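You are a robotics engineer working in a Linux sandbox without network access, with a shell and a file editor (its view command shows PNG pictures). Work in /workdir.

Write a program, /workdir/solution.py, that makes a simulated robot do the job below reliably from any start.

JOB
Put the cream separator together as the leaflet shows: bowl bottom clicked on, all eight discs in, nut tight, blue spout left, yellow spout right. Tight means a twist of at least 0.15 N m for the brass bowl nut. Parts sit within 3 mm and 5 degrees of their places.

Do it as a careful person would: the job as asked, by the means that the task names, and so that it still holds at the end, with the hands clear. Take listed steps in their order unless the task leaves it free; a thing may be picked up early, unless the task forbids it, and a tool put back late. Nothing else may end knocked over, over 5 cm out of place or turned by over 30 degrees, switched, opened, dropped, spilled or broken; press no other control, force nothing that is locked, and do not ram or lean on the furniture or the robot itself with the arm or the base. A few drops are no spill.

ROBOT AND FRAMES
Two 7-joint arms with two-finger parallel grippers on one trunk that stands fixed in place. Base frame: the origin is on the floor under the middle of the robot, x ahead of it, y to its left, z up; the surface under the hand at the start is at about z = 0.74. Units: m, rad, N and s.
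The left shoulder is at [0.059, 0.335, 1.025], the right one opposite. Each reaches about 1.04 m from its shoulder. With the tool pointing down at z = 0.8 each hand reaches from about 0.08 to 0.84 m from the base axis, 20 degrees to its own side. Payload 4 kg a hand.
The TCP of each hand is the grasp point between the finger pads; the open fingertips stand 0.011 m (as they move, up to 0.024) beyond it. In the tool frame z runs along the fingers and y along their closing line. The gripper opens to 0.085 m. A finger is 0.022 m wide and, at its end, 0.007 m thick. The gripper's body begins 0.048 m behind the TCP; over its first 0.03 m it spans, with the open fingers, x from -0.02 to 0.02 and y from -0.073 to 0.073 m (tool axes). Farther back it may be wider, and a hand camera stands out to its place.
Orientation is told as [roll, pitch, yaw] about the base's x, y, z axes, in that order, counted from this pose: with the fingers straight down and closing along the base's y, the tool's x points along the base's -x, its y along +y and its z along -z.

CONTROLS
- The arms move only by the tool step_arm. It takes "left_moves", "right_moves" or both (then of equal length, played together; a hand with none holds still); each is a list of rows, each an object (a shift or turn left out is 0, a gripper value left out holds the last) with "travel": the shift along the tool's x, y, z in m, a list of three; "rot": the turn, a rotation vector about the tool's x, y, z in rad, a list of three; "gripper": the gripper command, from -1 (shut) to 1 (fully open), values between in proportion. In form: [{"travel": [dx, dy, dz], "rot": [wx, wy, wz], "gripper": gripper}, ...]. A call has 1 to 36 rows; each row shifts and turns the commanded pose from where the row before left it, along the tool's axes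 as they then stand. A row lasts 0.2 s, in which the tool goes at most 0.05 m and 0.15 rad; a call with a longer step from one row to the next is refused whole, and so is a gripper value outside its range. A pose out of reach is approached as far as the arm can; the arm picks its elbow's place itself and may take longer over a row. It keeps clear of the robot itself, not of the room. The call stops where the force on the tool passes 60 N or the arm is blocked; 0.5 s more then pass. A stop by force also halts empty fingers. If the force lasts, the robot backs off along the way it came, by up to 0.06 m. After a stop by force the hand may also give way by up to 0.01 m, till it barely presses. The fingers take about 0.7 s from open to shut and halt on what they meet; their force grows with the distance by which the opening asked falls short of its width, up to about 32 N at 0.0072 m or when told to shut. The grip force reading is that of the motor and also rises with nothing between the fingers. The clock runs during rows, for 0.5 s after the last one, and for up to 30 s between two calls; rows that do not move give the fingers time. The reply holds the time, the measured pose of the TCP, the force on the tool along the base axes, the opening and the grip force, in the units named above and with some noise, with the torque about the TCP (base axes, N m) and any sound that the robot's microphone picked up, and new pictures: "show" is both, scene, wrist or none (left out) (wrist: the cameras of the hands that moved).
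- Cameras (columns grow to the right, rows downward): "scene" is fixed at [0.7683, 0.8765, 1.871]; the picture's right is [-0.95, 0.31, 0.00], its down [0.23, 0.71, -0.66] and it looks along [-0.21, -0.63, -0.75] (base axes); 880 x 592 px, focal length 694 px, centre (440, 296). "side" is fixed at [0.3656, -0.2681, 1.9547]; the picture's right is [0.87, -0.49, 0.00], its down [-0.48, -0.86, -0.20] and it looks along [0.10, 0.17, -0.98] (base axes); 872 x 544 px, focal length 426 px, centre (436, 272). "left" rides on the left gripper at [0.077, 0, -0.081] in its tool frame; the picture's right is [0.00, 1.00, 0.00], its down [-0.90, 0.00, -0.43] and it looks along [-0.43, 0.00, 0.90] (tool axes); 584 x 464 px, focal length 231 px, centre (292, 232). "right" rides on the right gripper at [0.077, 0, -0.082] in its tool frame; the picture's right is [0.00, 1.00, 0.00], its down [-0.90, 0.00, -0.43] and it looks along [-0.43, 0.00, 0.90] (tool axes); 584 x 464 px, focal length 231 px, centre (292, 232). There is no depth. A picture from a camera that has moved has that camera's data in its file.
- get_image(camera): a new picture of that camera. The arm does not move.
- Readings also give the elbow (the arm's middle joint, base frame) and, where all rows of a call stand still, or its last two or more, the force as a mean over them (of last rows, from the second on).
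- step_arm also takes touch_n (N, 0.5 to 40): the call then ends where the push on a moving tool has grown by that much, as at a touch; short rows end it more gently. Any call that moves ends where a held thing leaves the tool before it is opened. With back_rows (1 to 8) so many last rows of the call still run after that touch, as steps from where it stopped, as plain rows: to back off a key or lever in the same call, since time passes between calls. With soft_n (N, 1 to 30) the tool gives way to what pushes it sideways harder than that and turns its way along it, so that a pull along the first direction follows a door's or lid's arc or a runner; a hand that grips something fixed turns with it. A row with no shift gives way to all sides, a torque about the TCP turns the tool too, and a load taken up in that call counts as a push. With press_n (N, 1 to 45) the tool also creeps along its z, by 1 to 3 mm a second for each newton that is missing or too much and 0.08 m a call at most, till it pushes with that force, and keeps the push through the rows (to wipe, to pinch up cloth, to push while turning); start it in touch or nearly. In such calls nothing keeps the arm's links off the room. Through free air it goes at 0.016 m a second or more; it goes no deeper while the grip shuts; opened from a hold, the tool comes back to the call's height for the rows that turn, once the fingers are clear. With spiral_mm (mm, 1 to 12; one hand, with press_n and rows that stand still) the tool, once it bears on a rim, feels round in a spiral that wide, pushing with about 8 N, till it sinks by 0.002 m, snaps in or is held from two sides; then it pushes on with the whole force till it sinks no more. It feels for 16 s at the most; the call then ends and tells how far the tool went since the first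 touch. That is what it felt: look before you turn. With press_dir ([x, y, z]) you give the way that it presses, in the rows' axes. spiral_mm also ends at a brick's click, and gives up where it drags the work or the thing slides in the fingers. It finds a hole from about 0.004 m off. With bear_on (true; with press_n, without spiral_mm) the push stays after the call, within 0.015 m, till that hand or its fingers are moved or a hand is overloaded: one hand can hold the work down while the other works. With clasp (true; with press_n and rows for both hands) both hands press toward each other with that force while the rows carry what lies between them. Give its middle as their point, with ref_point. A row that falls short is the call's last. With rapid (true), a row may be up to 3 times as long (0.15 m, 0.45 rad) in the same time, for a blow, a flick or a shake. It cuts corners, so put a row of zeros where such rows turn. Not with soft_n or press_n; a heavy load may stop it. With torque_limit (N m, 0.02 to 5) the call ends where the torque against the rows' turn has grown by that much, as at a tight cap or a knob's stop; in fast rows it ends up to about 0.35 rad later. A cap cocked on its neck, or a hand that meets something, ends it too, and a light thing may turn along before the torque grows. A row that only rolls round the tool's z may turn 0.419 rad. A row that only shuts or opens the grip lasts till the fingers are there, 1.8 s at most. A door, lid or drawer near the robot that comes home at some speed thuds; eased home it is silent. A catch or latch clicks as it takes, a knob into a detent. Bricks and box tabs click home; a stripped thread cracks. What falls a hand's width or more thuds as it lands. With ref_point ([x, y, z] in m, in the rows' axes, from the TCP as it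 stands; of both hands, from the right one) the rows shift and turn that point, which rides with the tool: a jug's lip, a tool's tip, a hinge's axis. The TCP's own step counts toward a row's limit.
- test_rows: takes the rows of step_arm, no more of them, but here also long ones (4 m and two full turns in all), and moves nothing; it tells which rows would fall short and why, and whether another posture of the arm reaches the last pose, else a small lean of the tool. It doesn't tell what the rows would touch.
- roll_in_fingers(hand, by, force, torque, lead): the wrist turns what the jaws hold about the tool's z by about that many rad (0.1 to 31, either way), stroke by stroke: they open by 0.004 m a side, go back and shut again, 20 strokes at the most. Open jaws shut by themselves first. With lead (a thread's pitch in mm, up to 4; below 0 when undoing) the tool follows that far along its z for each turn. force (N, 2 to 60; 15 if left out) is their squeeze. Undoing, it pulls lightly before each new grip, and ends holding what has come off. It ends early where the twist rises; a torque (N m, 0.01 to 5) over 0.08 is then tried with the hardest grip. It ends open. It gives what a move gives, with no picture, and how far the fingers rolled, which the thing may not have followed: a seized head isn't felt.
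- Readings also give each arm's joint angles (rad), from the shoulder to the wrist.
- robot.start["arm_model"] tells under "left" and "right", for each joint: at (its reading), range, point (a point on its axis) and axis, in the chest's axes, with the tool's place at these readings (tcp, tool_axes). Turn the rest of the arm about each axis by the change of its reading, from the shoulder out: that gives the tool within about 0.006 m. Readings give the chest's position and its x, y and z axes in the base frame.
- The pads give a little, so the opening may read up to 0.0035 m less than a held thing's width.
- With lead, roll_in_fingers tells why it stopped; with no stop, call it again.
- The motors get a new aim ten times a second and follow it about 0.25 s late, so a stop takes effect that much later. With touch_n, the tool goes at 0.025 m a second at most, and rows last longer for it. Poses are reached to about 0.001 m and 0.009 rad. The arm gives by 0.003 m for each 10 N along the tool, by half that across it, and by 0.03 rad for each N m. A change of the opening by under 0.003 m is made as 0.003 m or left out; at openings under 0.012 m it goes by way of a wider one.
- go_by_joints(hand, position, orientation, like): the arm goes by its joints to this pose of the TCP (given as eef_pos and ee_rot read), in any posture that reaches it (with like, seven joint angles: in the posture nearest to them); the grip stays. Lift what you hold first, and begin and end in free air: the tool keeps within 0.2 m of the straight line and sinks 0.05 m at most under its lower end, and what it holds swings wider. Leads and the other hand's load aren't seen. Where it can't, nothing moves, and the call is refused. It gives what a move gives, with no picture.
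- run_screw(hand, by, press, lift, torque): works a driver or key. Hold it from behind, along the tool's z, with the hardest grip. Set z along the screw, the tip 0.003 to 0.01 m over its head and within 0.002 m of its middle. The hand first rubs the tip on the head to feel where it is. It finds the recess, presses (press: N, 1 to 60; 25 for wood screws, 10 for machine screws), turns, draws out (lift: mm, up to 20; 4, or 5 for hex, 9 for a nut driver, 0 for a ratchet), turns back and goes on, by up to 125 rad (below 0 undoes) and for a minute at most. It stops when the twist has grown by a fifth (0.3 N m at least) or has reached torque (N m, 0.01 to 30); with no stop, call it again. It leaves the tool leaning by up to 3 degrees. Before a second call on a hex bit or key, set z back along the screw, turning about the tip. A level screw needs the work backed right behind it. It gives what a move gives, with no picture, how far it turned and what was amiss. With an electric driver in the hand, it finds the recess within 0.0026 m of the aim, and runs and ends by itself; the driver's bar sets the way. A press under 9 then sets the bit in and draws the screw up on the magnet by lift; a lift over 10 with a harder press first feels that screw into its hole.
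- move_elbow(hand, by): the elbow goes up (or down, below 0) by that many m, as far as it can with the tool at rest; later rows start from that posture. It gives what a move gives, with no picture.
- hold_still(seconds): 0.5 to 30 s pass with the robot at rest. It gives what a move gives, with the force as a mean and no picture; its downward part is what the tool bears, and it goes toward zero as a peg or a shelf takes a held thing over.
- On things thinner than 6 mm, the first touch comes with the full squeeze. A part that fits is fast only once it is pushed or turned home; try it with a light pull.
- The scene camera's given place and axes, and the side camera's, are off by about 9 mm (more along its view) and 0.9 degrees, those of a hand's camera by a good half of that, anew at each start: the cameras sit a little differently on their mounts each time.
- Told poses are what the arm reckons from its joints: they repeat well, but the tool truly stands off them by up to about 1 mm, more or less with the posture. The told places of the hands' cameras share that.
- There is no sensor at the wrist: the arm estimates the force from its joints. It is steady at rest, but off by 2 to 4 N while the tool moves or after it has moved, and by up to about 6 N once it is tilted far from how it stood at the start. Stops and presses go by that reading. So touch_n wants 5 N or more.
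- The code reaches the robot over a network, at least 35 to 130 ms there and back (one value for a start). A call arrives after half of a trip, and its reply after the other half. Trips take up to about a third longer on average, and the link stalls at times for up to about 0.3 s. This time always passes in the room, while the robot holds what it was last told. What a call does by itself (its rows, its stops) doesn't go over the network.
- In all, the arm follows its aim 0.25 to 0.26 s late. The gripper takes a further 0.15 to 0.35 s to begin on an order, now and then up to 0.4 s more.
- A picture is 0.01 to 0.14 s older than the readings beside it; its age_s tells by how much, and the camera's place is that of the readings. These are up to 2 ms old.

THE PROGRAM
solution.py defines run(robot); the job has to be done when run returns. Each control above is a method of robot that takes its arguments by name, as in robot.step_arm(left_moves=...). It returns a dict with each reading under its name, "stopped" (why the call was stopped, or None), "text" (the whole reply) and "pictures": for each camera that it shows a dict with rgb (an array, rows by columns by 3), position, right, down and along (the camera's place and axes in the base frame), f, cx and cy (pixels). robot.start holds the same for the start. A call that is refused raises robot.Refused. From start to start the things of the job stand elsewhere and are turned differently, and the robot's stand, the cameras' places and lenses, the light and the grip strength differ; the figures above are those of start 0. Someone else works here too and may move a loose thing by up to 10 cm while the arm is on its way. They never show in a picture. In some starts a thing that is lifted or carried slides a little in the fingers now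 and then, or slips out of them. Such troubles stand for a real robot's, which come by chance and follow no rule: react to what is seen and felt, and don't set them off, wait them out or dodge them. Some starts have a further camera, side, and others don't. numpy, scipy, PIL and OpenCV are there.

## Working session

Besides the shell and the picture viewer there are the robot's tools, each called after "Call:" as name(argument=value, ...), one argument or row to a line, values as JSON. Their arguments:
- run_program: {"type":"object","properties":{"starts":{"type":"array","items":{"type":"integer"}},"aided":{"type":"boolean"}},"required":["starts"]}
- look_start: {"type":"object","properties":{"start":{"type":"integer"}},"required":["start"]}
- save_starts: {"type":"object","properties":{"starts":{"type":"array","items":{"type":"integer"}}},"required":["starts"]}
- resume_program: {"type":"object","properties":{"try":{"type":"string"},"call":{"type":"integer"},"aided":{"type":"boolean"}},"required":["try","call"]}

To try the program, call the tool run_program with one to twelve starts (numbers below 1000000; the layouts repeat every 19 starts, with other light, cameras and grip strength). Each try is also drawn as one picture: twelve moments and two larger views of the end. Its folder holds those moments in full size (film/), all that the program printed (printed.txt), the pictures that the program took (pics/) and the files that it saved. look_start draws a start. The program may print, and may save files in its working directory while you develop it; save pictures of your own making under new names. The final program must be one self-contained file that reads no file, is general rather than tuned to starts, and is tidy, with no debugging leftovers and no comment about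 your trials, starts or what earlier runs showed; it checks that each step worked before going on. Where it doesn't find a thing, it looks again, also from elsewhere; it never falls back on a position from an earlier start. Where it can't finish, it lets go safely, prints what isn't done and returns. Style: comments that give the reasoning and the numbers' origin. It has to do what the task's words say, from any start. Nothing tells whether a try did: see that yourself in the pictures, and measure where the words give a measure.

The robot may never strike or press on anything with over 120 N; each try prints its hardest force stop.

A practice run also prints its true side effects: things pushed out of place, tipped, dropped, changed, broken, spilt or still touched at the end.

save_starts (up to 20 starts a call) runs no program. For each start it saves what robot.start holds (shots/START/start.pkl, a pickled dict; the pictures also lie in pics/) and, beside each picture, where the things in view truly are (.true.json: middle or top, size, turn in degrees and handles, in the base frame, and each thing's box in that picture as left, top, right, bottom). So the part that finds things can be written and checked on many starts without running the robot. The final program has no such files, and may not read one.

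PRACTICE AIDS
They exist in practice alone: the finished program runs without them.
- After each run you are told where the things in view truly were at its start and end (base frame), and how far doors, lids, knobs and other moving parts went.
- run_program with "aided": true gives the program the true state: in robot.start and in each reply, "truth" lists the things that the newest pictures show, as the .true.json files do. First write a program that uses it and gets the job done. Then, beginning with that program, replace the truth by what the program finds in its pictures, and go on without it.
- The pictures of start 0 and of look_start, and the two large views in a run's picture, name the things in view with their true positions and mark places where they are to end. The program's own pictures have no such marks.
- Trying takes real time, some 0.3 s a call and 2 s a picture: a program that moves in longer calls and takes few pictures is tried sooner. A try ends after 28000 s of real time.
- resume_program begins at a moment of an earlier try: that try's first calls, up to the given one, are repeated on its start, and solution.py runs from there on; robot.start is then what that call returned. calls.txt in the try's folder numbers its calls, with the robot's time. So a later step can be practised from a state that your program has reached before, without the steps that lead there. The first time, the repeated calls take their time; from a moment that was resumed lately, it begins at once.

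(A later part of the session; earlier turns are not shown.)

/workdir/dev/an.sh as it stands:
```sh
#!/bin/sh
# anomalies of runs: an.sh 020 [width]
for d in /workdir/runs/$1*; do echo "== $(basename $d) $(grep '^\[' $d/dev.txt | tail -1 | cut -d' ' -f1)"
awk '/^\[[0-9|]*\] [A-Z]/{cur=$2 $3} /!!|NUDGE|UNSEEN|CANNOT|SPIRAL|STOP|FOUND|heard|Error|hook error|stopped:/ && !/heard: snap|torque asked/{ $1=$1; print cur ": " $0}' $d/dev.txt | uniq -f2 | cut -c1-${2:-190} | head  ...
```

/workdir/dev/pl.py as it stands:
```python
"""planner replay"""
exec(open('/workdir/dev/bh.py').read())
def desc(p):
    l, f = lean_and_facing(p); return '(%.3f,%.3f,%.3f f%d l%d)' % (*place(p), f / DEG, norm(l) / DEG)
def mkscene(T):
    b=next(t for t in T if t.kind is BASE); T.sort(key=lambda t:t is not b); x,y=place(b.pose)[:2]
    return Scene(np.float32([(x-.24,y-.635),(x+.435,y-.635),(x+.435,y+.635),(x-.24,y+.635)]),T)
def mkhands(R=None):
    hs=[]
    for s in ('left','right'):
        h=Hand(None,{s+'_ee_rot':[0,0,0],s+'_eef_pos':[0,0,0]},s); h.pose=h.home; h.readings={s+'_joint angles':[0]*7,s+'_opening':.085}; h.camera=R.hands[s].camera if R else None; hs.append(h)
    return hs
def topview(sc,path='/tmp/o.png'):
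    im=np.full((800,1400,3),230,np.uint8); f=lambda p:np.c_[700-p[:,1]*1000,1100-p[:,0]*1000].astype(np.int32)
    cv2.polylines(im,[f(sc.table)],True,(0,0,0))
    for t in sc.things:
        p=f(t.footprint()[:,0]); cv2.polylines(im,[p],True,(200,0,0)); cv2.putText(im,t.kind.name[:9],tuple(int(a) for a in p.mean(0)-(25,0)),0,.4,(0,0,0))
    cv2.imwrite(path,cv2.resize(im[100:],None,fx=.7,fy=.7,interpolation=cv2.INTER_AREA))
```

Call:
run_program(
  starts=[119,120,121,122,123,124,126,129,130,133,135,136],
  aided=true,
)

```text
start 119: the program ran to its end; ended at 1221 s after 736 calls; force stops 0; side effects: none; picture: runs/034_start119/film.png
truly, at the start (base frame, m): red rubber ring middle [0.695, 0.303, 0.742], turned 74.0 degrees; separator disc middle [0.374, 0.039, 0.753], turned -92.0 degrees; separator disc middle [0.388, 0.128, 0.753], turned -85.0 degrees; separator disc middle [0.401, 0.242, 0.753], turned -92.0 degrees; separator disc middle [0.447, 0.421, 0.753], turned -126.0 degrees; separator disc middle [0.519, 0.054, 0.753], turned -14.0 degrees; separator disc middle [0.487, 0.149, 0.753], turned -89.0 degrees; separator disc middle [0.505, 0.231, 0.753], turned -90.0 degrees; separator disc middle [0.49, 0.319, 0.753], turned -59.0 degrees; white top disc middle [0.71, 0.122, 0.758], turned -41.0 degrees; separator bowl hood middle [0.593, 0.185, 0.784], turned -90.0 degrees; blue skim spout middle [0.427, -0.235, 0.786], turned -96.0 degrees; yellow cream spout middle [0.504, -0.533, 0.756], turned 95.0 degrees; white float chamber middle [0.811, -0.192, 0.76], turned -139.0 degrees; red float middle [0.631, -0.231, 0.75], turned -137.0 degrees; steel milk tank middle [0.694, -0.466, 0.773], turned 38.0 degrees
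truly, at the end (base frame, m): red rubber ring middle [0.589, -0.08, 0.818], turned 61.0 degrees; separator disc middle [0.588, -0.08, 0.836], turned -83.0 degrees; separator disc middle [0.588, -0.081, 0.848], turned -83.0 degrees; separator disc middle [0.589, -0.08, 0.859], turned -92.0 degrees; separator disc middle [0.588, -0.08, 0.871], turned -170.0 degrees; separator disc middle [0.589, -0.079, 0.83], turned -6.0 degrees; separator disc middle [0.589, -0.08, 0.842], turned -86.0 degrees; separator disc middle [0.589, -0.081, 0.853], turned -135.0 degrees; separator disc middle [0.588, -0.08, 0.865], turned -114.0 degrees; white top disc middle [0.589, -0.08, 0.882], turned -101.0 degrees; separator bowl hood middle [0.588, -0.081, 0.864], turned -135.0 degrees; blue skim spout middle [0.589, -0.053, 0.846], turned -90.0 degrees; yellow cream spout middle [0.588, -0.109, 0.902], turned -93.0 degrees; white float chamber middle [0.589, -0.082, 0.932], turned -136.0 degrees; red float middle [0.588, -0.082, 0.935], turned -150.0 degrees; steel milk tank middle [0.588, -0.081, 0.979], turned 83.0 degrees
The separator is put together.

start 120: the program ran to its end; ended at 1219 s after 752 calls; force stops 0; side effects: none; picture: runs/034_start120/film.png
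truly, at the start (base frame, m): red rubber ring middle [0.507, 0.478, 0.742], turned -77.0 degrees; separator disc middle [0.259, 0.1, 0.753], turned 23.0 degrees; separator disc middle [0.302, 0.19, 0.753], turned -87.0 degrees; separator disc middle [0.307, 0.293, 0.753], turned -96.0 degrees; separator disc middle [0.314, 0.424, 0.753], turned 82.0 degrees; separator disc middle [0.361, 0.046, 0.753], turned -90.0 degrees; separator disc middle [0.389, 0.178, 0.753], turned -113.0 degrees; separator disc middle [0.39, 0.289, 0.753], turned -90.0 degrees; separator disc middle [0.405, 0.374, 0.753], turned -90.0 degrees; white top disc middle [0.578, 0.236, 0.758], turned -86.0 degrees; separator bowl hood middle [0.493, 0.235, 0.784], turned -90.0 degrees; blue skim spout middle [0.364, -0.244, 0.786], turned 70.0 degrees; yellow cream spout middle [0.388, -0.501, 0.756], turned 76.0 degrees; white float chamber middle [0.613, -0.207, 0.76], turned 116.0 degrees; red float middle [0.674, -0.051, 0.75], turned 120.0 degrees; steel milk tank middle [0.587, -0.447, 0.773], turned 57.0 degrees
truly, at the end (base frame, m): red rubber ring middle [0.488, -0.03, 0.818], turned -104.0 degrees; separator disc middle [0.488, -0.03, 0.842], turned 21.0 degrees; separator disc middle [0.488, -0.03, 0.848], turned -87.0 degrees; separator disc middle [0.488, -0.03, 0.859], turned -96.0 degrees; separator disc middle [0.488, -0.03, 0.871], turned 23.0 degrees; separator disc middle [0.488, -0.029, 0.83], turned -82.0 degrees; separator disc middle [0.488, -0.03, 0.836], turned -173.0 degrees; separator disc middle [0.488, -0.031, 0.853], turned -146.0 degrees; separator disc middle [0.489, -0.03, 0.865], turned -150.0 degrees; white top disc middle [0.488, -0.03, 0.882],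 turned -146.0 degrees; separator bowl hood middle [0.488, -0.031, 0.864], turned -150.0 degrees; blue skim spout middle [0.487, -0.003, 0.846], turned -89.0 degrees; yellow cream spout middle [0.488, -0.057, 0.902], turned -92.0 degrees; white float chamber middle [0.487, -0.029, 0.932], turned 131.0 degrees; red float middle [0.488, -0.029, 0.935], turned 136.0 degrees; steel milk tank middle [0.487, -0.028, 0.979], turned 56.0 degrees
yellow spout: stopped in row 4 (right hand): the held thing left the tool; the commanded pose is now the measured one
The separator is put together.

start 121: the program ran to its end; ended at 1269 s after 772 calls; force stops 0; side effects: none; picture: runs/034_start121/film.png
truly, at the start (base frame, m): red rubber ring middle [0.617, 0.406, 0.742], turned -137.0 degrees; separator disc middle [0.363, 0.085, 0.753], turned 93.0 degrees; separator disc middle [0.367, 0.181, 0.753], turned -97.0 degrees; separator disc middle [0.362, 0.293, 0.753], turned -98.0 degrees; separator disc middle [0.354, 0.391, 0.753], turned 19.0 degrees; separator disc middle [0.45, 0.086, 0.753], turned -89.0 degrees; separator disc middle [0.46, 0.191, 0.753], turned -87.0 degrees; separator disc middle [0.455, 0.291, 0.753], turned -92.0 degrees; separator disc middle [0.446, 0.426, 0.753], turned -80.0 degrees; white top disc middle [0.677, 0.249, 0.758], turned 86.0 degrees; separator bowl hood middle [0.555, 0.241, 0.784], turned -95.0 degrees; blue skim spout middle [0.394, -0.2, 0.786], turned 107.0 degrees; yellow cream spout middle [0.425, -0.444, 0.756], turned 22.0 degrees; white float chamber middle [0.768, -0.032, 0.76], turned 126.0 degrees; red float middle [0.545, -0.152, 0.75], turned -67.0 degrees; steel milk tank middle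 [0.66, -0.312, 0.773], turned 10.0 degrees
truly, at the end (base frame, m): red rubber ring middle [0.537, -0.03, 0.817], turned 168.0 degrees; separator disc middle [0.537, -0.03, 0.831], turned 82.0 degrees; separator disc middle [0.538, -0.03, 0.843], turned -154.0 degrees; separator disc middle [0.538, -0.03, 0.855], turned -172.0 degrees; separator disc middle [0.538, -0.03, 0.861], turned -36.0 degrees; separator disc middle [0.538, -0.03, 0.837], turned 173.0 degrees; separator disc middle [0.524, 0.092, 0.753], turned -124.0 degrees; separator disc middle [0.538, -0.03, 0.849], turned -152.0 degrees; separator disc middle [0.538, -0.029, 0.867], turned -139.0 degrees; white top disc middle [0.677, 0.249, 0.758], turned 86.0 degrees; separator bowl hood middle [0.555, 0.241, 0.784], turned -95.0 degrees; blue skim spout middle [0.394, -0.2, 0.786], turned 107.0 degrees; yellow cream spout middle [0.425, -0.444, 0.756], turned 22.0 degrees; white float chamber middle [0.768, -0.032, 0.76], turned 126.0 degrees; red float middle [0.545, -0.152, 0.75], turned -67.0 degrees; steel milk tank middle [0.66, -0.312, 0.773], turned 10.0 degrees
rubber ring: stopped in row 16 (left hand): the held thing left the tool; the commanded pose is now the measured one
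disc: stopped in row 11 (left hand): the held thing left the tool; the commanded pose is now the measured one
disc: the fingers shut to 0 mm, which isn't the disc
disc: stopped in row 10 (left hand): the held thing left the tool; the commanded pose is now the measured one
disc: not where it was: disc
Gave up: the disc couldn't be put in. Not done: disc, top disc, hood, nut, blue spout, yellow spout, float chamber, float, tank, plug

start 122: the program ran to its end; ended at 1357 s after 814 calls; force stops 0; side effects: none; picture: runs/034_start122/film.png
truly, at the start (base frame, m): red rubber ring middle [0.546, 0.29, 0.745], turned 3.0 degrees; separator disc middle [0.364, 0.038, 0.753], turned -114.0 degrees; separator disc middle [0.367, 0.144, 0.753], turned -88.0 degrees; separator disc middle [0.373, 0.23, 0.753], turned -90.0 degrees; separator disc middle [0.372, 0.316, 0.753], turned -96.0 degrees; separator disc middle [0.463, 0.039, 0.753], turned -84.0 degrees; separator disc middle [0.456, 0.145, 0.753], turned -89.0 degrees; separator disc middle [0.456, 0.272, 0.753], turned -95.0 degrees; separator disc middle [0.522, 0.464, 0.753], turned 33.0 degrees; white top disc middle [0.604, 0.175, 0.758], turned -79.0 degrees; separator bowl hood middle [0.654, 0.334, 0.784], turned -149.0 degrees; blue skim spout middle [0.394, -0.282, 0.786], turned -79.0 degrees; yellow cream spout middle [0.405, -0.498, 0.756], turned -125.0 degrees; white float chamber middle [0.654, -0.18, 0.76], turned 92.0 degrees; red float middle [0.539, -0.312, 0.75], turned -168.0 degrees; steel milk tank middle [0.643, -0.461, 0.773], turned -117.0 degrees
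truly, at the end (base frame, m): red rubber ring middle [0.538, -0.08, 0.818], turned 29.0 degrees; separator disc middle [0.539, -0.08, 0.836], turned -113.0 degrees; separator disc middle [0.538, -0.081, 0.848], turned -87.0 degrees; separator disc middle [0.539, -0.08, 0.853], turned -91.0 degrees; separator disc middle [0.539, -0.08, 0.865], turned -127.0 degrees; separator disc middle [0.539, -0.08, 0.83], turned -86.0 degrees; separator disc middle [0.539, -0.08, 0.842], turned -88.0 degrees; separator disc middle [0.539, -0.08, 0.859], turned -141.0 degrees; separator disc middle [0.538, -0.08, 0.871], turned 1.0 degrees; white top disc middle [0.538, -0.08, 0.882], turned -138.0 degrees; separator bowl hood middle [0.538, -0.08, 0.864], turned 151.0 degrees; blue skim spout middle [0.538, -0.052, 0.846], turned -92.0 degrees; yellow cream spout middle [0.537, -0.105, 0.902], turned -89.0 degrees; white float chamber middle [0.536, -0.078, 0.932], turned 93.0 degrees; red float middle [0.536, -0.079, 0.935], turned -166.0 degrees; steel milk tank middle [0.537, -0.078, 0.979], turned -118.0 degrees
disc: the disc has been moved
The separator is put together.

start 123: the program ran to its end; ended at 1239 s after 761 calls; force stops 0; side effects: none; picture: runs/034_start123/film.png
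truly, at the start (base frame, m): red rubber ring middle [0.692, 0.381, 0.742], turned 15.0 degrees; separator disc middle [0.474, 0.017, 0.753], turned 17.0 degrees; separator disc middle [0.409, 0.114, 0.753], turned -52.0 degrees; separator disc middle [0.401, 0.228, 0.753], turned -108.0 degrees; separator disc middle [0.413, 0.324, 0.753], turned -90.0 degrees; separator disc middle [0.599, 0.097, 0.753], turned -108.0 degrees; separator disc middle [0.501, 0.128, 0.753], turned -94.0 degrees; separator disc middle [0.494, 0.225, 0.753], turned -90.0 degrees; separator disc middle [0.496, 0.31, 0.753], turned -91.0 degrees; white top disc middle [0.717, 0.198, 0.758], turned -34.0 degrees; separator bowl hood middle [0.444, 0.417, 0.784], turned 18.0 degrees; blue skim spout middle [0.456, -0.255, 0.786], turned -84.0 degrees; yellow cream spout middle [0.488, -0.46, 0.756], turned 36.0 degrees; white float chamber middle [0.635, -0.265, 0.76], turned 7.0 degrees; red float middle [0.697, -0.15, 0.75], turned -14.0 degrees; steel milk tank middle [0.699, -0.538, 0.773], turned -167.0 degrees
truly, at the end (base frame, m): red rubber ring middle [0.588, -0.08, 0.818], turned -19.0 degrees; separator disc middle [0.589, -0.08, 0.83], turned 14.0 degrees; separator disc middle [0.588, -0.08, 0.848], turned -52.0 degrees; separator disc middle [0.589, -0.08, 0.859], turned -113.0 degrees; separator disc middle [0.588, -0.081, 0.871], turned -75.0 degrees; separator disc middle [0.588, -0.081, 0.836], turned -97.0 degrees; separator disc middle [0.588, -0.081, 0.842], turned -94.0 degrees; separator disc middle [0.589, -0.08, 0.853], turned -90.0 degrees; separator disc middle [0.588, -0.08, 0.865], turned -121.0 degrees; white top disc middle [0.588, -0.081, 0.882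], turned -78.0 degrees; separator bowl hood middle [0.588, -0.081, 0.864], turned -13.0 degrees; blue skim spout middle [0.59, -0.053, 0.846], turned -93.0 degrees; yellow cream spout middle [0.589, -0.107, 0.902], turned -90.0 degrees; white float chamber middle [0.589, -0.081, 0.932], turned 7.0 degrees; red float middle [0.589, -0.081, 0.935], turned -14.0 degrees; steel milk tank middle [0.589, -0.081, 0.979], turned -123.0 degrees
The separator is put together.

start 124: the program ran to its end; ended at 1463 s after 914 calls; force stops 0; side effects: none; picture: runs/034_start124/film.png
truly, at the start (base frame, m): red rubber ring middle [0.539, 0.54, 0.742], turned 115.0 degrees; separator disc middle [0.293, 0.143, 0.753], turned 0.0 degrees; separator disc middle [0.287, 0.265, 0.753], turned -91.0 degrees; separator disc middle [0.318, 0.375, 0.753], turned -111.0 degrees; separator disc middle [0.31, 0.52, 0.753], turned -11.0 degrees; separator disc middle [0.399, 0.131, 0.753], turned 23.0 degrees; separator disc middle [0.405, 0.288, 0.753], turned -90.0 degrees; separator disc middle [0.411, 0.391, 0.753], turned -92.0 degrees; separator disc middle [0.41, 0.493, 0.753], turned -86.0 degrees; white top disc middle [0.605, 0.331, 0.758], turned 177.0 degrees; separator bowl hood middle [0.489, 0.304, 0.784], turned -87.0 degrees; blue skim spout middle [0.34, -0.114, 0.786], turned -86.0 degrees; yellow cream spout middle [0.39, -0.332, 0.756], turned 11.0 degrees; white float chamber middle [0.578, -0.144, 0.76], turned -108.0 degrees; red float middle [0.707, -0.025, 0.75], turned 149.0 degrees; steel milk tank middle [0.636, -0.348, 0.773], turned 92.0 degrees
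truly, at the end (base frame, m): red rubber ring middle [0.489, 0.07, 0.818], turned 53.0 degrees; separator disc middle [0.488, 0.07, 0.836], turned 0.0 degrees; separator disc middle [0.489, 0.069, 0.848], turned -91.0 degrees; separator disc middle [0.488, 0.07, 0.859], turned -170.0 degrees; separator disc middle [0.489, 0.07, 0.871], turned -37.0 degrees; separator disc middle [0.489, 0.07, 0.83], turned 0.0 degrees; separator disc middle [0.488, 0.07, 0.842], turned -105.0 degrees; separator disc middle [0.488, 0.07, 0.853], turned -108.0 degrees; separator disc middle [0.489, 0.07, 0.865], turned -101.0 degrees; white top disc middle [0.488, 0.069, 0.882], turned 117.0 degrees; separator bowl hood middle [0.488, 0.069, 0.864], turned -147.0 degrees; blue skim spout middle [0.487, 0.097, 0.846], turned -91.0 degrees; yellow cream spout middle [0.488, 0.041, 0.902], turned -88.0 degrees; white float chamber middle [0.488, 0.069, 0.932], turned -167.0 degrees; red float middle [0.488, 0.069, 0.935], turned 179.0 degrees; steel milk tank middle [0.489, 0.069, 0.979], turned 107.0 degrees
blue spout: not where it was: blue spout
yellow spout: stopped in row 7 (right hand): the held thing left the tool; the commanded pose is now the measured one
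The separator is put together.

start 126: the program ran to its end; ended at 1466 s after 839 calls; force stops 0; side effects: none; picture: runs/034_start126/film.png
truly, at the start (base frame, m): red rubber ring middle [0.667, 0.287, 0.742], turned 84.0 degrees; separator disc middle [0.384, 0.027, 0.753], turned -103.0 degrees; separator disc middle [0.338, 0.168, 0.753], turned -158.0 degrees; separator disc middle [0.332, 0.27, 0.753], turned -79.0 degrees; separator disc middle [0.363, 0.413, 0.753], turned 69.0 degrees; separator disc middle [0.474, 0.04, 0.753], turned -173.0 degrees; separator disc middle [0.436, 0.147, 0.753], turned -89.0 degrees; separator disc middle [0.449, 0.28, 0.753], turned -91.0 degrees; separator disc middle [0.573, 0.394, 0.753], turned 168.0 degrees; white top disc middle [0.648, 0.184, 0.758], turned -78.0 degrees; separator bowl hood middle [0.547, 0.188, 0.784], turned -85.0 degrees; blue skim spout middle [0.366, -0.252, 0.786], turned -36.0 degrees; yellow cream spout middle [0.415, -0.476, 0.756], turned 25.0 degrees; white float chamber middle [0.564, -0.258, 0.76], turned -16.0 degrees; red float middle [0.686, -0.089, 0.75], turned 76.0 degrees; steel milk tank middle [0.609, -0.523, 0.773], turned -91.0 degrees
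truly, at the end (base frame, m): red rubber ring middle [0.538, -0.08, 0.817], turned 36.0 degrees; separator disc middle [0.538, -0.08, 0.836], turned -112.0 degrees; separator disc middle [0.538, -0.08, 0.848], turned -158.0 degrees; separator disc middle [0.538, -0.08, 0.859], turned -66.0 degrees; separator disc middle [0.538, -0.081, 0.871], turned 38.0 degrees; separator disc middle [0.539, -0.08, 0.83], turned -177.0 degrees; separator disc middle [0.537, -0.08, 0.842], turned -89.0 degrees; separator disc middle [0.539, -0.08, 0.853], turned -136.0 degrees; separator disc middle [0.539, -0.08, 0.865], turned 111.0 degrees; white top disc middle [0.538, -0.08, 0.882], turned -122.0 degrees; separator bowl hood middle [0.539, -0.08, 0.864], turned -116.0 degrees; blue skim spout middle [0.538, -0.053, 0.846], turned -88.0 degrees; yellow cream spout middle [0.54, -0.109, 0.902], turned -91.0 degrees; white float chamber middle [0.539, -0.081, 0.932], turned -15.0 degrees; steel milk tank middle [0.539, -0.082, 0.979], turned -91.0 degrees; black tap plug middle [0.539, -0.082, 0.995], turned -57.0 degrees
yellow spout: the yellow spout has been moved
The separator is put together.

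start 129: the program ran to its end; ended at 1310 s after 800 calls; force stops 0; side effects: none; picture: runs/034_start129/film.png
truly, at the start (base frame, m): red rubber ring middle [0.633, 0.378, 0.742], turned -152.0 degrees; separator disc middle [0.36, 0.035, 0.753], turned 110.0 degrees; separator disc middle [0.355, 0.213, 0.753], turned -37.0 degrees; separator disc middle [0.364, 0.354, 0.753], turned 170.0 degrees; separator disc middle [0.455, 0.484, 0.753], turned 54.0 degrees; separator disc middle [0.456, 0.083, 0.753], turned -86.0 degrees; separator disc middle [0.456, 0.174, 0.753], turned -98.0 degrees; separator disc middle [0.449, 0.291, 0.753], turned -90.0 degrees; separator disc middle [0.448, 0.392, 0.753], turned -90.0 degrees; white top disc middle [0.667, 0.249, 0.758], turned -108.0 degrees; separator bowl hood middle [0.543, 0.235, 0.784], turned -90.0 degrees; blue skim spout middle [0.385, -0.203, 0.786], turned 87.0 degrees; yellow cream spout middle [0.404, -0.478, 0.756], turned -124.0 degrees; white float chamber middle [0.748, -0.093, 0.76], turned 148.0 degrees; red float middle [0.523, -0.208, 0.75], turned -115.0 degrees; steel milk tank middle [0.709, -0.329, 0.773], turned -17.0 degrees
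truly, at the end (base frame, m): red rubber ring middle [0.538, -0.031, 0.817], turned 167.0 degrees; separator disc middle [0.538, -0.03, 0.836], turned 114.0 degrees; separator disc middle [0.538, -0.03, 0.848], turned -37.0 degrees; separator disc middle [0.539, -0.03, 0.859], turned 96.0 degrees; separator disc middle [0.538, -0.03, 0.871], turned -5.0 degrees; separator disc middle [0.539, -0.031, 0.83], turned -84.0 degrees; separator disc middle [0.539, -0.03, 0.842], turned -174.0 degrees; separator disc middle [0.538, -0.03, 0.853], turned -150.0 degrees; separator disc middle [0.538, -0.03, 0.865], turned -149.0 degrees; white top disc middle [0.538, -0.03, 0.882], turned -173.0 degrees; separator bowl hood middle [0.538, -0.03, 0.864], turned -105.0 degrees; blue skim spout middle [0.539, -0.002, 0.846], turned -91.0 degrees; yellow cream spout middle [0.538, -0.056, 0.902], turned -93.0 degrees; white float chamber middle [0.54, -0.029, 0.932], turned -167.0 degrees; red float middle [0.54, -0.029, 0.935], turned -115.0 degrees; steel milk tank middle [0.539, -0.029, 0.979], turned -2.0 degrees
disc: the disc has been moved
The separator is put together.

start 130: the program ran to its end; ended at 1430 s after 871 calls; force stops 0; side effects: none; picture: runs/034_start130/film.png
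truly, at the start (base frame, m): red rubber ring middle [0.631, 0.358, 0.748], turned -67.0 degrees; separator disc middle [0.399, 0.012, 0.753], turned -95.0 degrees; separator disc middle [0.412, 0.132, 0.753], turned 70.0 degrees; separator disc middle [0.41, 0.242, 0.753], turned -94.0 degrees; separator disc middle [0.486, 0.424, 0.753], turned 112.0 degrees; separator disc middle [0.489, 0.014, 0.753], turned -82.0 degrees; separator disc middle [0.504, 0.125, 0.753], turned -74.0 degrees; separator disc middle [0.505, 0.224, 0.753], turned -101.0 degrees; separator disc middle [0.511, 0.319, 0.753], turned -99.0 degrees; white top disc middle [0.623, 0.194, 0.758], turned 97.0 degrees; separator bowl hood middle [0.814, -0.102, 0.784], turned 93.0 degrees; blue skim spout middle [0.43, -0.293, 0.786], turned 79.0 degrees; yellow cream spout middle [0.462, -0.509, 0.756], turned -175.0 degrees; white float chamber middle [0.705, -0.261, 0.76], turned -55.0 degrees; red float middle [0.556, -0.259, 0.75], turned 19.0 degrees; steel milk tank middle [0.772, -0.534, 0.773], turned -146.0 degrees
truly, at the end (base frame, m): red rubber ring middle [0.589, -0.079, 0.817], turned -126.0 degrees; separator disc middle [0.588, -0.08, 0.836], turned -97.0 degrees; separator disc middle [0.588, -0.081, 0.848], turned 69.0 degrees; separator disc middle [0.588, -0.081, 0.859], turned -96.0 degrees; separator disc middle [0.588, -0.08, 0.871], turned 82.0 degrees; separator disc middle [0.588, -0.08, 0.83], turned -80.0 degrees; separator disc middle [0.589, -0.081, 0.842], turned -67.0 degrees; separator disc middle [0.589, -0.081, 0.853], turned -143.0 degrees; separator disc middle [0.588, -0.081, 0.865], turned -129.0 degrees; white top disc middle [0.588, -0.08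, 0.882], turned 38.0 degrees; separator bowl hood middle [0.588, -0.08, 0.864], turned 93.0 degrees; blue skim spout middle [0.59, -0.053, 0.846], turned -90.0 degrees; yellow cream spout middle [0.59, -0.107, 0.902], turned -90.0 degrees; white float chamber middle [0.59, -0.08, 0.932], turned -60.0 degrees; red float middle [0.59, -0.079, 0.935], turned 18.0 degrees; steel milk tank middle [0.589, -0.079, 0.979], turned -153.0 degrees
disc: not where it was: disc
The separator is put together.

start 133: the program ran to its end; ended at 754 s after 481 calls; force stops 0; side effects: none; picture: runs/034_start133/film.png
truly, at the start (base frame, m): red rubber ring middle [0.745, 0.289, 0.742], turned -81.0 degrees; separator disc middle [0.444, -0.046, 0.753], turned 99.0 degrees; separator disc middle [0.454, 0.143, 0.753], turned -172.0 degrees; separator disc middle [0.426, 0.234, 0.753], turned -94.0 degrees; separator disc middle [0.494, 0.368, 0.753], turned 121.0 degrees; separator disc middle [0.542, -0.039, 0.753], turned -163.0 degrees; separator disc middle [0.54, 0.103, 0.753], turned -94.0 degrees; separator disc middle [0.523, 0.232, 0.753], turned -7.0 degrees; separator disc middle [0.619, 0.344, 0.753], turned -34.0 degrees; white top disc middle [0.772, 0.172, 0.758], turned -125.0 degrees; separator bowl hood middle [0.648, 0.144, 0.784], turned -91.0 degrees; blue skim spout middle [0.467, -0.339, 0.786], turned -112.0 degrees; yellow cream spout middle [0.504, -0.587, 0.756], turned -107.0 degrees; white float chamber middle [0.806, -0.313, 0.76], turned -18.0 degrees; red float middle [0.76, -0.119, 0.75], turned -51.0 degrees; steel milk tank middle [0.676, -0.552, 0.773], turned 87.0 degrees
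truly, at the end (base frame, m): red rubber ring middle [0.638, -0.13, 0.817], turned -113.0 degrees; separator disc middle [0.638, -0.13, 0.836], turned 96.0 degrees; separator disc middle [0.638, -0.13, 0.848], turned -172.0 degrees; separator disc middle [0.638, -0.129, 0.86], turned -95.0 degrees; separator disc middle [0.638, -0.13, 0.866], turned 69.0 degrees; separator disc middle [0.639, -0.13, 0.83], turned -171.0 degrees; separator disc middle [0.638, -0.129, 0.842], turned -98.0 degrees; separator disc middle [0.638, -0.13, 0.854], turned 8.0 degrees; separator disc middle [0.526, -0.374, 0.758], turned 62.0 degrees; white top disc middle [0.772, 0.172, 0.758], turned -125.0 degrees; separator bowl hood middle [0.648, 0.144, 0.784], turned -91.0 degrees; blue skim spout middle [0.466, -0.339, 0.786], turned -113.0 degrees; yellow cream spout middle [0.504, -0.587, 0.756], turned -107.0 degrees; white float chamber middle [0.806, -0.313, 0.76], turned -18.0 degrees; red float middle [0.76, -0.119, 0.75], turned -51.0 degrees; steel milk tank middle [0.676, -0.552, 0.773], turned 87.0 degrees
disc: stopped in row 34 (left hand): the held thing left the tool; the commanded pose is now the measured one
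disc: the disc isn't seen in its seat
disc: no way is found to pick up the disc
disc: no way is found to pick up the disc
disc: no way is found to pick up the disc
disc: no way is found to pick up the disc
Gave up: the disc couldn't be put in. Not done: disc, top disc, hood, nut, blue spout, yellow spout, float chamber, float, tank, plug

start 135: the program ran to its end; ended at 1586 s after 999 calls; force stops 0; side effects: none; picture: runs/034_start135/film.png
truly, at the start (base frame, m): red rubber ring middle [0.779, 0.324, 0.742], turned 161.0 degrees; separator disc middle [0.456, 0.047, 0.753], turned -137.0 degrees; separator disc middle [0.463, 0.138, 0.753], turned -90.0 degrees; separator disc middle [0.472, 0.216, 0.753], turned -96.0 degrees; separator disc middle [0.448, 0.357, 0.753], turned -112.0 degrees; separator disc middle [0.585, 0.057, 0.753], turned -91.0 degrees; separator disc middle [0.553, 0.152, 0.753], turned -91.0 degrees; separator disc middle [0.555, 0.231, 0.753], turned -90.0 degrees; separator disc middle [0.547, 0.341, 0.753], turned -97.0 degrees; white top disc middle [0.739, 0.11, 0.758], turned 173.0 degrees; separator bowl hood middle [0.64, 0.201, 0.784], turned -89.0 degrees; blue skim spout middle [0.482, -0.262, 0.786], turned -82.0 degrees; yellow cream spout middle [0.524, -0.555, 0.756], turned -137.0 degrees; white float chamber middle [0.854, -0.166, 0.76], turned 19.0 degrees; red float middle [0.684, -0.194, 0.75], turned 99.0 degrees; steel milk tank middle [0.759, -0.427, 0.773], turned 155.0 degrees
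truly, at the end (base frame, m): red rubber ring middle [0.638, -0.08, 0.818], turned 145.0 degrees; separator disc middle [0.638, -0.08, 0.836], turned 172.0 degrees; separator disc middle [0.638, -0.081, 0.848], turned -106.0 degrees; separator disc middle [0.638, -0.08, 0.859], turned -96.0 degrees; separator disc middle [0.639, -0.08, 0.871], turned -110.0 degrees; separator disc middle [0.638, -0.079, 0.83], turned -92.0 degrees; separator disc middle [0.639, -0.08, 0.842], turned -92.0 degrees; separator disc middle [0.639, -0.081, 0.853], turned -121.0 degrees; separator disc middle [0.639, -0.08, 0.865], turned -127.0 degrees; white top disc middle [0.638, -0.08, 0.882], turned 143.0 degrees; separator bowl hood middle [0.637, -0.081, 0.865], turned -104.0 degrees; blue skim spout middle [0.639, -0.052, 0.846], turned -91.0 degrees; yellow cream spout middle [0.638, -0.108, 0.902], turned -88.0 degrees; white float chamber middle [0.638, -0.079, 0.932], turned 19.0 degrees; red float middle [0.638, -0.079, 0.935], turned 160.0 degrees; steel milk tank middle [0.638, -0.079, 0.979], turned -176.0 degrees
disc: the disc isn't seen to have reached its seat
disc: the disc isn't seen to have reached its seat
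disc: the disc isn't seen to have reached its seat
disc: the disc isn't seen to have reached its seat
The separator is put together.

start 136: the program ran to its end; ended at 1266 s after 760 calls; force stops 0; side effects: none; picture: runs/034_start136/film.png
truly, at the start (base frame, m): red rubber ring middle [0.681, 0.457, 0.748], turned -86.0 degrees; separator disc middle [0.454, 0.115, 0.753], turned -58.0 degrees; separator disc middle [0.454, 0.216, 0.753], turned 122.0 degrees; separator disc middle [0.446, 0.348, 0.753], turned -88.0 degrees; separator disc middle [0.441, 0.444, 0.753], turned -133.0 degrees; separator disc middle [0.566, 0.141, 0.753], turned -130.0 degrees; separator disc middle [0.562, 0.24, 0.753], turned -80.0 degrees; separator disc middle [0.565, 0.34, 0.753], turned -79.0 degrees; separator disc middle [0.553, 0.473, 0.753], turned -51.0 degrees; white top disc middle [0.773, 0.256, 0.758], turned -5.0 degrees; separator bowl hood middle [0.672, 0.273, 0.784], turned -66.0 degrees; blue skim spout middle [0.488, -0.188, 0.786], turned -80.0 degrees; yellow cream spout middle [0.567, -0.351, 0.756], turned 22.0 degrees; white float chamber middle [0.729, -0.17, 0.76], turned -171.0 degrees; red float middle [0.78, -0.006, 0.75], turned -122.0 degrees; steel milk tank middle [0.876, -0.356, 0.773], turned 166.0 degrees
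truly, at the end (base frame, m): red rubber ring middle [0.638, 0.02, 0.817], turned -98.0 degrees; separator disc middle [0.638, 0.02, 0.836], turned -57.0 degrees; separator disc middle [0.639, 0.02, 0.848], turned 96.0 degrees; separator disc middle [0.639, 0.02, 0.86], turned -142.0 degrees; separator disc middle [0.638, 0.019, 0.872], turned -148.0 degrees; separator disc middle [0.638, 0.019, 0.83], turned -150.0 degrees; separator disc middle [0.639, 0.02, 0.842], turned -109.0 degrees; separator disc middle [0.638, 0.019, 0.854], turned -93.0 degrees; white top disc middle [0.638, 0.02, 0.883], turned -26.0 degrees; separator bowl hood middle [0.639, 0.02, 0.864], turned -96.0 degrees; blue skim spout middle [0.637, 0.046, 0.846], turned -91.0 degrees; yellow cream spout middle [0.639, -0.008, 0.902], turned -87.0 degrees; white float chamber middle [0.636, 0.019, 0.932], turned -172.0 degrees; red float middle [0.637, 0.019, 0.935], turned -122.0 degrees; steel milk tank middle [0.635, 0.019, 0.979], turned -147.0 degrees; black tap plug middle [0.636, 0.019, 0.995], turned -24.0 degrees
disc: stopped in row 4 (left hand): the held thing left the tool; the commanded pose is now the measured one
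The separator is put together.
```

```bash
cd /workdir; for s in 121 133 135 136; do dev/an.sh 034_start$s 200 24; done
```

```text
== 034_start121 [1269|3204]
RUBBERRING: [192|425] !! rubber ring: stopped in row 16 (left hand): the held thing left the tool; the commanded pose is now the measured one
RUBBERRING: [204|452] FOUND [('rubber ring', array([654.5, 111.8, 742.5]), 0, False)]
DISCleft: [351|741] !! disc: stopped in row 11 (left hand): the held thing left the tool; the commanded pose is now the measured one
DISCleft: [397|841] FOUND [('rubber ring', array([538. , -30.6, 817.5]), 0, False)]
DISCleft: [428|898] !! disc: the fingers shut to 0 mm, which isn't the disc
DISCleft: [695|1645] !! disc: stopped in row 10 (left hand): the held thing left the tool; the commanded pose is now the measured one
DISCleft: [753|1782] FOUND [('disc', array([418.8, 112.1, 753. ]), 0, False)]
DISCleft: [1081|2798] FOUND [('disc', array([538.2, -30.8, 836. ]), 0, False)]
DISCleft: [1168|2978] FOUND [('disc', array([ 661., -399., 753.]), 0, False)]
DISCright: [1184|3016] !! disc: not where it was: disc
DISCright: [1220|3098] FOUND [('disc', array([538.2, -30.8, 836. ]), 0, False)]
DISCright: [1264|3197] !! Gave up: the disc couldn't be put in. Not done: disc, top disc, hood, nut, blue spout, yellow spout, float chamber, float, tank, plug
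== 034_start133 [753|2044]
DISCleft: [631|1703] !! disc: stopped in row 34 (left hand): the held thing left the tool; the commanded pose is now the measured one
DISCleft: [632|1707] ['heard: thud']
DISCleft: [651|1759] !! disc: the disc isn't seen in its seat
DISCleft: [666|1795] FOUND [('disc', array([ 525.8, -373.1, 753. ]), 0, False)]
DISCleft: [715|1948] !! disc: no way is found to pick up the disc
DISCleft: [728|1977] FOUND [('disc', array([ 526. , -373.6, 767.5]), 151, True)]
DISCleft: [728|1979] !! disc: no way is found to pick up the disc
DISCleft: [735|1998] FOUND [('disc', array([ 525.8, -374.2, 754. ]), 16, True)]
DISCleft: [735|1999] !! disc: no way is found to pick up the disc
DISCleft: [746|2028] FOUND [('disc', array([ 525.6, -373.5, 764.8]), 152, True)]
DISCleft: [746|2030] !! disc: no way is found to pick up the disc
DISCleft: [746|2030] !! Gave up: the disc couldn't be put in. Not done: disc, top disc, hood, nut, blue spout, yellow spout, float chamber, float, tank, plug
== 034_start135 [1585|5557]
BOWLBOTTOM: [63|232] BOWL BOTTOM right c4.9 (0.725,-0.020,0.779 f-96 l14) (0.591,-0.386,0.776 f-60 l42) STOP tilt 109>109>109
BOWLBOTTOM: [116|299] held right c2.6 (0.725,-0.020,0.814 f-96 l13) (0.590,-0.386,0.776 f-60 l42) STOP tilt 108>109>109
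RUBBERRING: [247|555] held left c1.7 (0.769,0.290,0.801 f0 l44) (0.736,0.347,0.767 f-2 l40) STOP tilt 7>0>0
RUBBERRING: [288|658] held left c1.7 (0.724,0.347,0.802 f-16 l42) (0.734,0.347,0.769 f-2 l40) STOP tilt 9>0>0
RUBBERRING: [331|778] held left c1.7 (0.733,0.343,0.802 f-1 l42) (0.743,0.345,0.764 f1 l37) STOP tilt 5>0>0
DISCright: [586|1609] SPIRAL [-1. -2.8 83.3]
DISCright: [586|1612] !! disc: the disc isn't seen to have reached its seat
DISCright: [606|1725] SPIRAL [-1.5 -1. 81.3] stopped in row 2 (right hand): it sank and bears again, or is held fro
DISCright: [606|1727] !! disc: the disc isn't seen to have reached its seat
DISCright: [626|1812] SPIRAL [-2.5 0.4 81.7] stopped in row 2 (right hand): it sank and bears again, or is held fro
DISCright: [626|1813] !! disc: the disc isn't seen to have reached its seat
DISCright: [644|1914] SPIRAL [-2.1 -1. 81.9] stopped in row 2 (right hand): it sank and bears again, or is held fro
DISCright: [644|1916] !! disc: the disc isn't seen to have reached its seat
DISCright: [649|1939] held right c1.3 (0.635,-0.080,0.976 f0 l0) (0.638,-0.300,0.787 f-14 l0) STOP tilt 0>0>0
DISCright: [698|2105] SPIRAL [-0.7 -0.9 83.3] stopped in row 2 (right hand): it sank and bears again, or is held fro
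DISCright: [877|2677] SPIRAL [ -1. 0.1 107.4] stopped in row 2 (right hand): it sank and bears again, or is held fro
NUTleft: [1044|3295] NUT left c1.7 (0.806,0.010,0.767 f-30 l29) (0.475,0.085,0.767 f-45 l29) STOP tilt 0>0>0
NUTleft: [1057|3327] held left c1.7 (0.806,0.010,0.802 f-29 l29) (0.475,0.084,0.767 f-44 l31) STOP tilt 1>0>0
FLOATright: [1281|4747] FLOAT right c1.1 (0.684,-0.193,0.778 f0 l0) (0.480,0.080,0.778 f45 l0) STOP tilt 0>0>0
FLOATright: [1295|4775] held right c1.1 (0.684,-0.193,0.813 f0 l0) (0.481,0.080,0.778 f44 l1) STOP tilt 1>0>0
PLUGright: [1576|5541] !! The separator is put together.
== 034_start136 [1265|4540]
DISCleft: [529|1259] !! disc: stopped in row 4 (left hand): the held thing left the tool; the commanded pose is now the measured one
DISCleft: [540|1299] FOUND [('disc', array([444.9, 349.1, 753. ]), 0, False)]
PLUGright: [1256|4521] !! The separator is put together.
```

```bash
cd /workdir; python dev/off.py '034*' 2>/dev/null; head -1 runs/034_start121/dev.txt | cut -c1-60; grep -n "survey" runs/034_start121/dev.txt | cut -c1-330; awk -F'[[|]' '$2>=185 && $2<=470' runs/034_start121/dev.txt | cut -c1-150 | grep -v "host\|lower"
```

```text
start119  e [-0.7 -0.2]>[ 0.3 -0.2] w [-0.2 1.7]>[ 0.8 -1.3] cham [-0.7 1.3]>[ 0.3 -1.7] floa [-0.7 0.3]>[-0.7 -1.7] tank [-0.7 -0.7]>[-0.7 -0.7]
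start120  e [-1.1 -0.3]>[-0.6 -0.3] w [0.9 0.7]>[0.9 0.7] cham [0.9 1.2]>[-1.1 1.2] floa [-0.1 0.2]>[-0.1 1.2] tank [-1.1 0.2]>[-1.1 2.2]
start122  e [-2.  0.6]>[-1.5 0.7] w [0.5 1.6]>[-2.  2.6] cham [-0.5 1.1]>[-2.5 2.1] floa [-0.5 1.1]>[-2.5 1.1] tank [-0.5 0.1]>[-1.5 2.1]
start123  e [-1.3 1.9]>[ 0.2 -0.1] w [-1.2 3.7]>[0.7 0.9] cham [ 0.7 -0.6]>[ 0.7 -0.6] floa [ 0.7 -0.6]>[ 0.7 -0.6] tank [ 1.7 -0.6]>[ 0.7 -0.6]
start124  e [-1.4 -0.2]>[-1.9 -0.2] w [-2.5 -0.3]>[-1.4 -1.3] cham [-1.4 -1.7]>[-0.4 -0.7] floa [-0.4 -0.7]>[-0.4 -0.7] tank [ 0.6 -1.7]>[ 0.6 -0.7]
start126  e [0.7 0.6]>[ 0.7 -0.4] w [0.4 0.4]>[ 2.2 -1.4] cham [ 1.7 -0.9]>[ 0.7 -0.9] floa [ 0.7 -1.9]>[ 0.7 -1.9] tank [-0.3 -0.9]>[ 0.7 -1.9]
start129  e [-0.2 -1.3]>[0.2 0.7] w [-2.8 1.7]>[1.2 1.7] cham [1.7 1.2]>[1.7 1.2] floa [1.7 1.2]>[1.7 1.2] tank [0.7 0.2]>[0.7 1.2]
start130  e [ 0.6 -1.1]>[ 1.6 -0.1] w [-1.4 -0.2]>[1.6 0.9] cham [-0.4 -0.6]>[1.6 0.4] floa [0.6 0.4]>[1.6 1.4] tank [-0.4 2.4]>[0.6 1.4]
start135  e [-0.3 0.8]>[0.2 0.8] w [-1.3 -0.3]>[-1.3 -0.3] cham [-2.3 0.3]>[-0.3 1.3] floa [-2.3 0.3]>[-0.3 1.3] tank [-0.3 1.3]>[-0.3 1.3]
start136  e [-1.8 -1.1]>[-1.8 -1.1] w [-0.8 -0.1]>[-0.8 -0.1] cham [-0.4 -0.6]>[-2.4 -0.6] floa [-0.4 -0.6]>[-1.4 -0.6] tank [-1.4 0.4]>[-3.4 -0.6]
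[67|183] survey [(array([ -2. ,   2.4, -10.9]), array([-0.4,
1:[67|183] survey [(array([ -2. ,   2.4, -10.9]), array([-0.4,  0.3,  5.6])), (array([ 5.8, -0.8, -3.8]), array([ 3. , -1.4,  0.2]))] missing [] propped ['leaflet'] base [537.9 -30.6 740. ] n 23
[186|413]   fingers 0.81 v25 err [ 0.8  0.7 -1.2] tilt 2.3/1 op 4.0 chg [-1.   0.1 -1. ] 2.4
[186|414]   held left c0.7 (0.618,0.370,0.802 f15 l44) (0.507,-0.048,0.846 f-45 l47)  seat
[192|425]      ['stopped in row 16 (left hand): the held thing left the tool; the commanded pose is now the measured one']
[192|425] !! rubber ring: stopped in row 16 (left hand): the held thing left the tool; the commanded pose is now the measured one
[204|452]   FOUND [('rubber ring', array([654.5, 111.8, 742.5]), 0, False)]
[204|455] RUBBER RING left c0.7 (0.629,0.087,0.766 f-30 l45) (0.507,-0.048,0.846 f-45 l45)  seat
[213|469]   inspect v29 0.91 err [ 0.7 -0.2  0.5] tilt 0.0/0 
[229|499]   fingers 0.80 v31 err [ 1.2 -0.1 -0.7] tilt 2.8/0 op 4.0 chg [-1.4  0.3 -1. ] 2.9
[229|500]   held left c0.7 (0.629,0.086,0.801 f-30 l44) (0.507,-0.048,0.846 f-45 l47)  seat
[234|512]   fingers 0.78 v32 err [ 1.  -1.3 -1.2] tilt 0.8/3 op 4.0 chg [-0.2  0.1 -0.2] 0.7
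[243|533]   fingers 0.76 v33 err [ 1.4 -0.9 -0.2] tilt 0.3/4 op 4.0 chg [-0.  -0.  -0.1] 0.1
[248|545]   fingers 0.75 v34 err [ 1.7 -0.3 -1.2] tilt 1.9/3 op 4.0 chg [ 0.2 -0.7 -1.5] 2.3
[254|556]   check1 0.82 v35 off [0.6 0.7 1.4] axis [0.6 0.7] tilt 2.1  seat err [ 0.  -1.6 -3.5] tilt 0.0/6
[258|564]   check2 0.88 v36 off [0.2 1.2 2.5] axis [0.2 1.2] tilt 2.8  seat err [ 0.  -1.6 -3.5] tilt 0.0/6
[266|576]   check3 0.90 v37 off [0.1 1.2 2.7] axis [0.1 1.2] tilt 2.9  seat err [ 0.  -1.6 -3.5] tilt 0.0/6
[305|632]   SWEPT err [ 0.  -1.6 -3.5] tilt 0.0/6
[308|638]   check1 0.85 v38 off [ 0.6 -0.   0.6] axis [ 0.6 -0. ] tilt 0.3  seat err [-1.  -0.6  0.5] tilt 0.0/0
[328|675]   UNFOLD left [-0.4  0.   0.2  1.6 -0.   1.5  0.6]
[331|684]   check2 0.90 v39 off [ 0.5 -0.   0.8] axis [ 0.5 -0. ] tilt 0.3  seat err [-1.  -0.6  0.5] tilt 0.0/0
[331|686] DISC left c0.2 (0.450,0.086,0.785 f-59 l0) (0.538,-0.031,0.872 f-59 l0)  seat
[335|693]   inspect v40 0.67 err [ 0.2 -0.1  0. ] tilt 0.0/0 
[348|728]   fingers 0.75 v42 err [ 0.6 -1.3  0.5] tilt 1.3/1 op 24.1 chg [-1.2  0.5  0. ] 1.3
[348|729]   held left c0.3 (0.450,0.086,0.819 f-60 l0) (0.539,-0.031,0.872 f-60 l1)  seat
[351|741]      ['stopped in row 11 (left hand): the held thing left the tool; the commanded pose is now the measured one']
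[351|741] !! disc: stopped in row 11 (left hand): the held thing left the tool; the commanded pose is now the measured one
[397|841]   FOUND [('rubber ring', array([538. , -30.6, 817.5]), 0, False)]
[402|849] DISC left c0.2 (0.364,0.085,0.785 f-59 l0) (0.538,-0.031,0.872 f-59 l0)  seat
[409|861]   inspect v50 0.65 err [ 0.6 -0.  -0. ] tilt 0.0/0 
[409|862] DISC left c0.2 (0.358,0.083,0.785 f-59 l0) (0.538,-0.031,0.872 f-59 l0)  seat
[412|867]   inspect v51 0.63 err [ 0.5 -0.2 -0. ] tilt 0.0/0 
[428|898] !! disc: the fingers shut to 0 mm, which isn't the disc
[428|899] DISC left c0.2 (0.357,0.083,0.785 f-59 l0) (0.538,-0.031,0.872 f-59 l0)  seat
[430|903]   inspect v53 0.66 err [-0.  -0.2 -0. ] tilt 0.0/0 
[442|927]   fingers 0.76 v55 err [ 0.  -1.   0.3] tilt 1.2/0 op 24.1 chg [-0.2  0.6  0.2] 1.2
[442|929]   held left c0.3 (0.356,0.081,0.819 f-59 l0) (0.538,-0.030,0.873 f-60 l1)  seat
[446|941]   fingers 0.73 v56 err [ 0.3 -0.5  0.2] tilt 0.1/1 op 24.1 chg [-0.1  0.   0.1] 0.2
[455|969]   fingers 0.63 v57 err [ 0.3 -0.5  0.1] tilt 0.7/1 op 24.1 chg [0.1 0.  0.2] 0.7
[461|980]   check1 0.61 v58 off [-1.7  1.2 10.9] axis [-1.7  1.2] tilt 2.7  seat err [ 2.3 -1.  -1. ] tilt 0.0/7
[465|986]   check2 0.73 v59 off [-0.6  0.2 10.4] axis [-0.6  0.2] tilt 3.5  seat err [ 2.1  0.2 -1. ] tilt 0.0/7
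```

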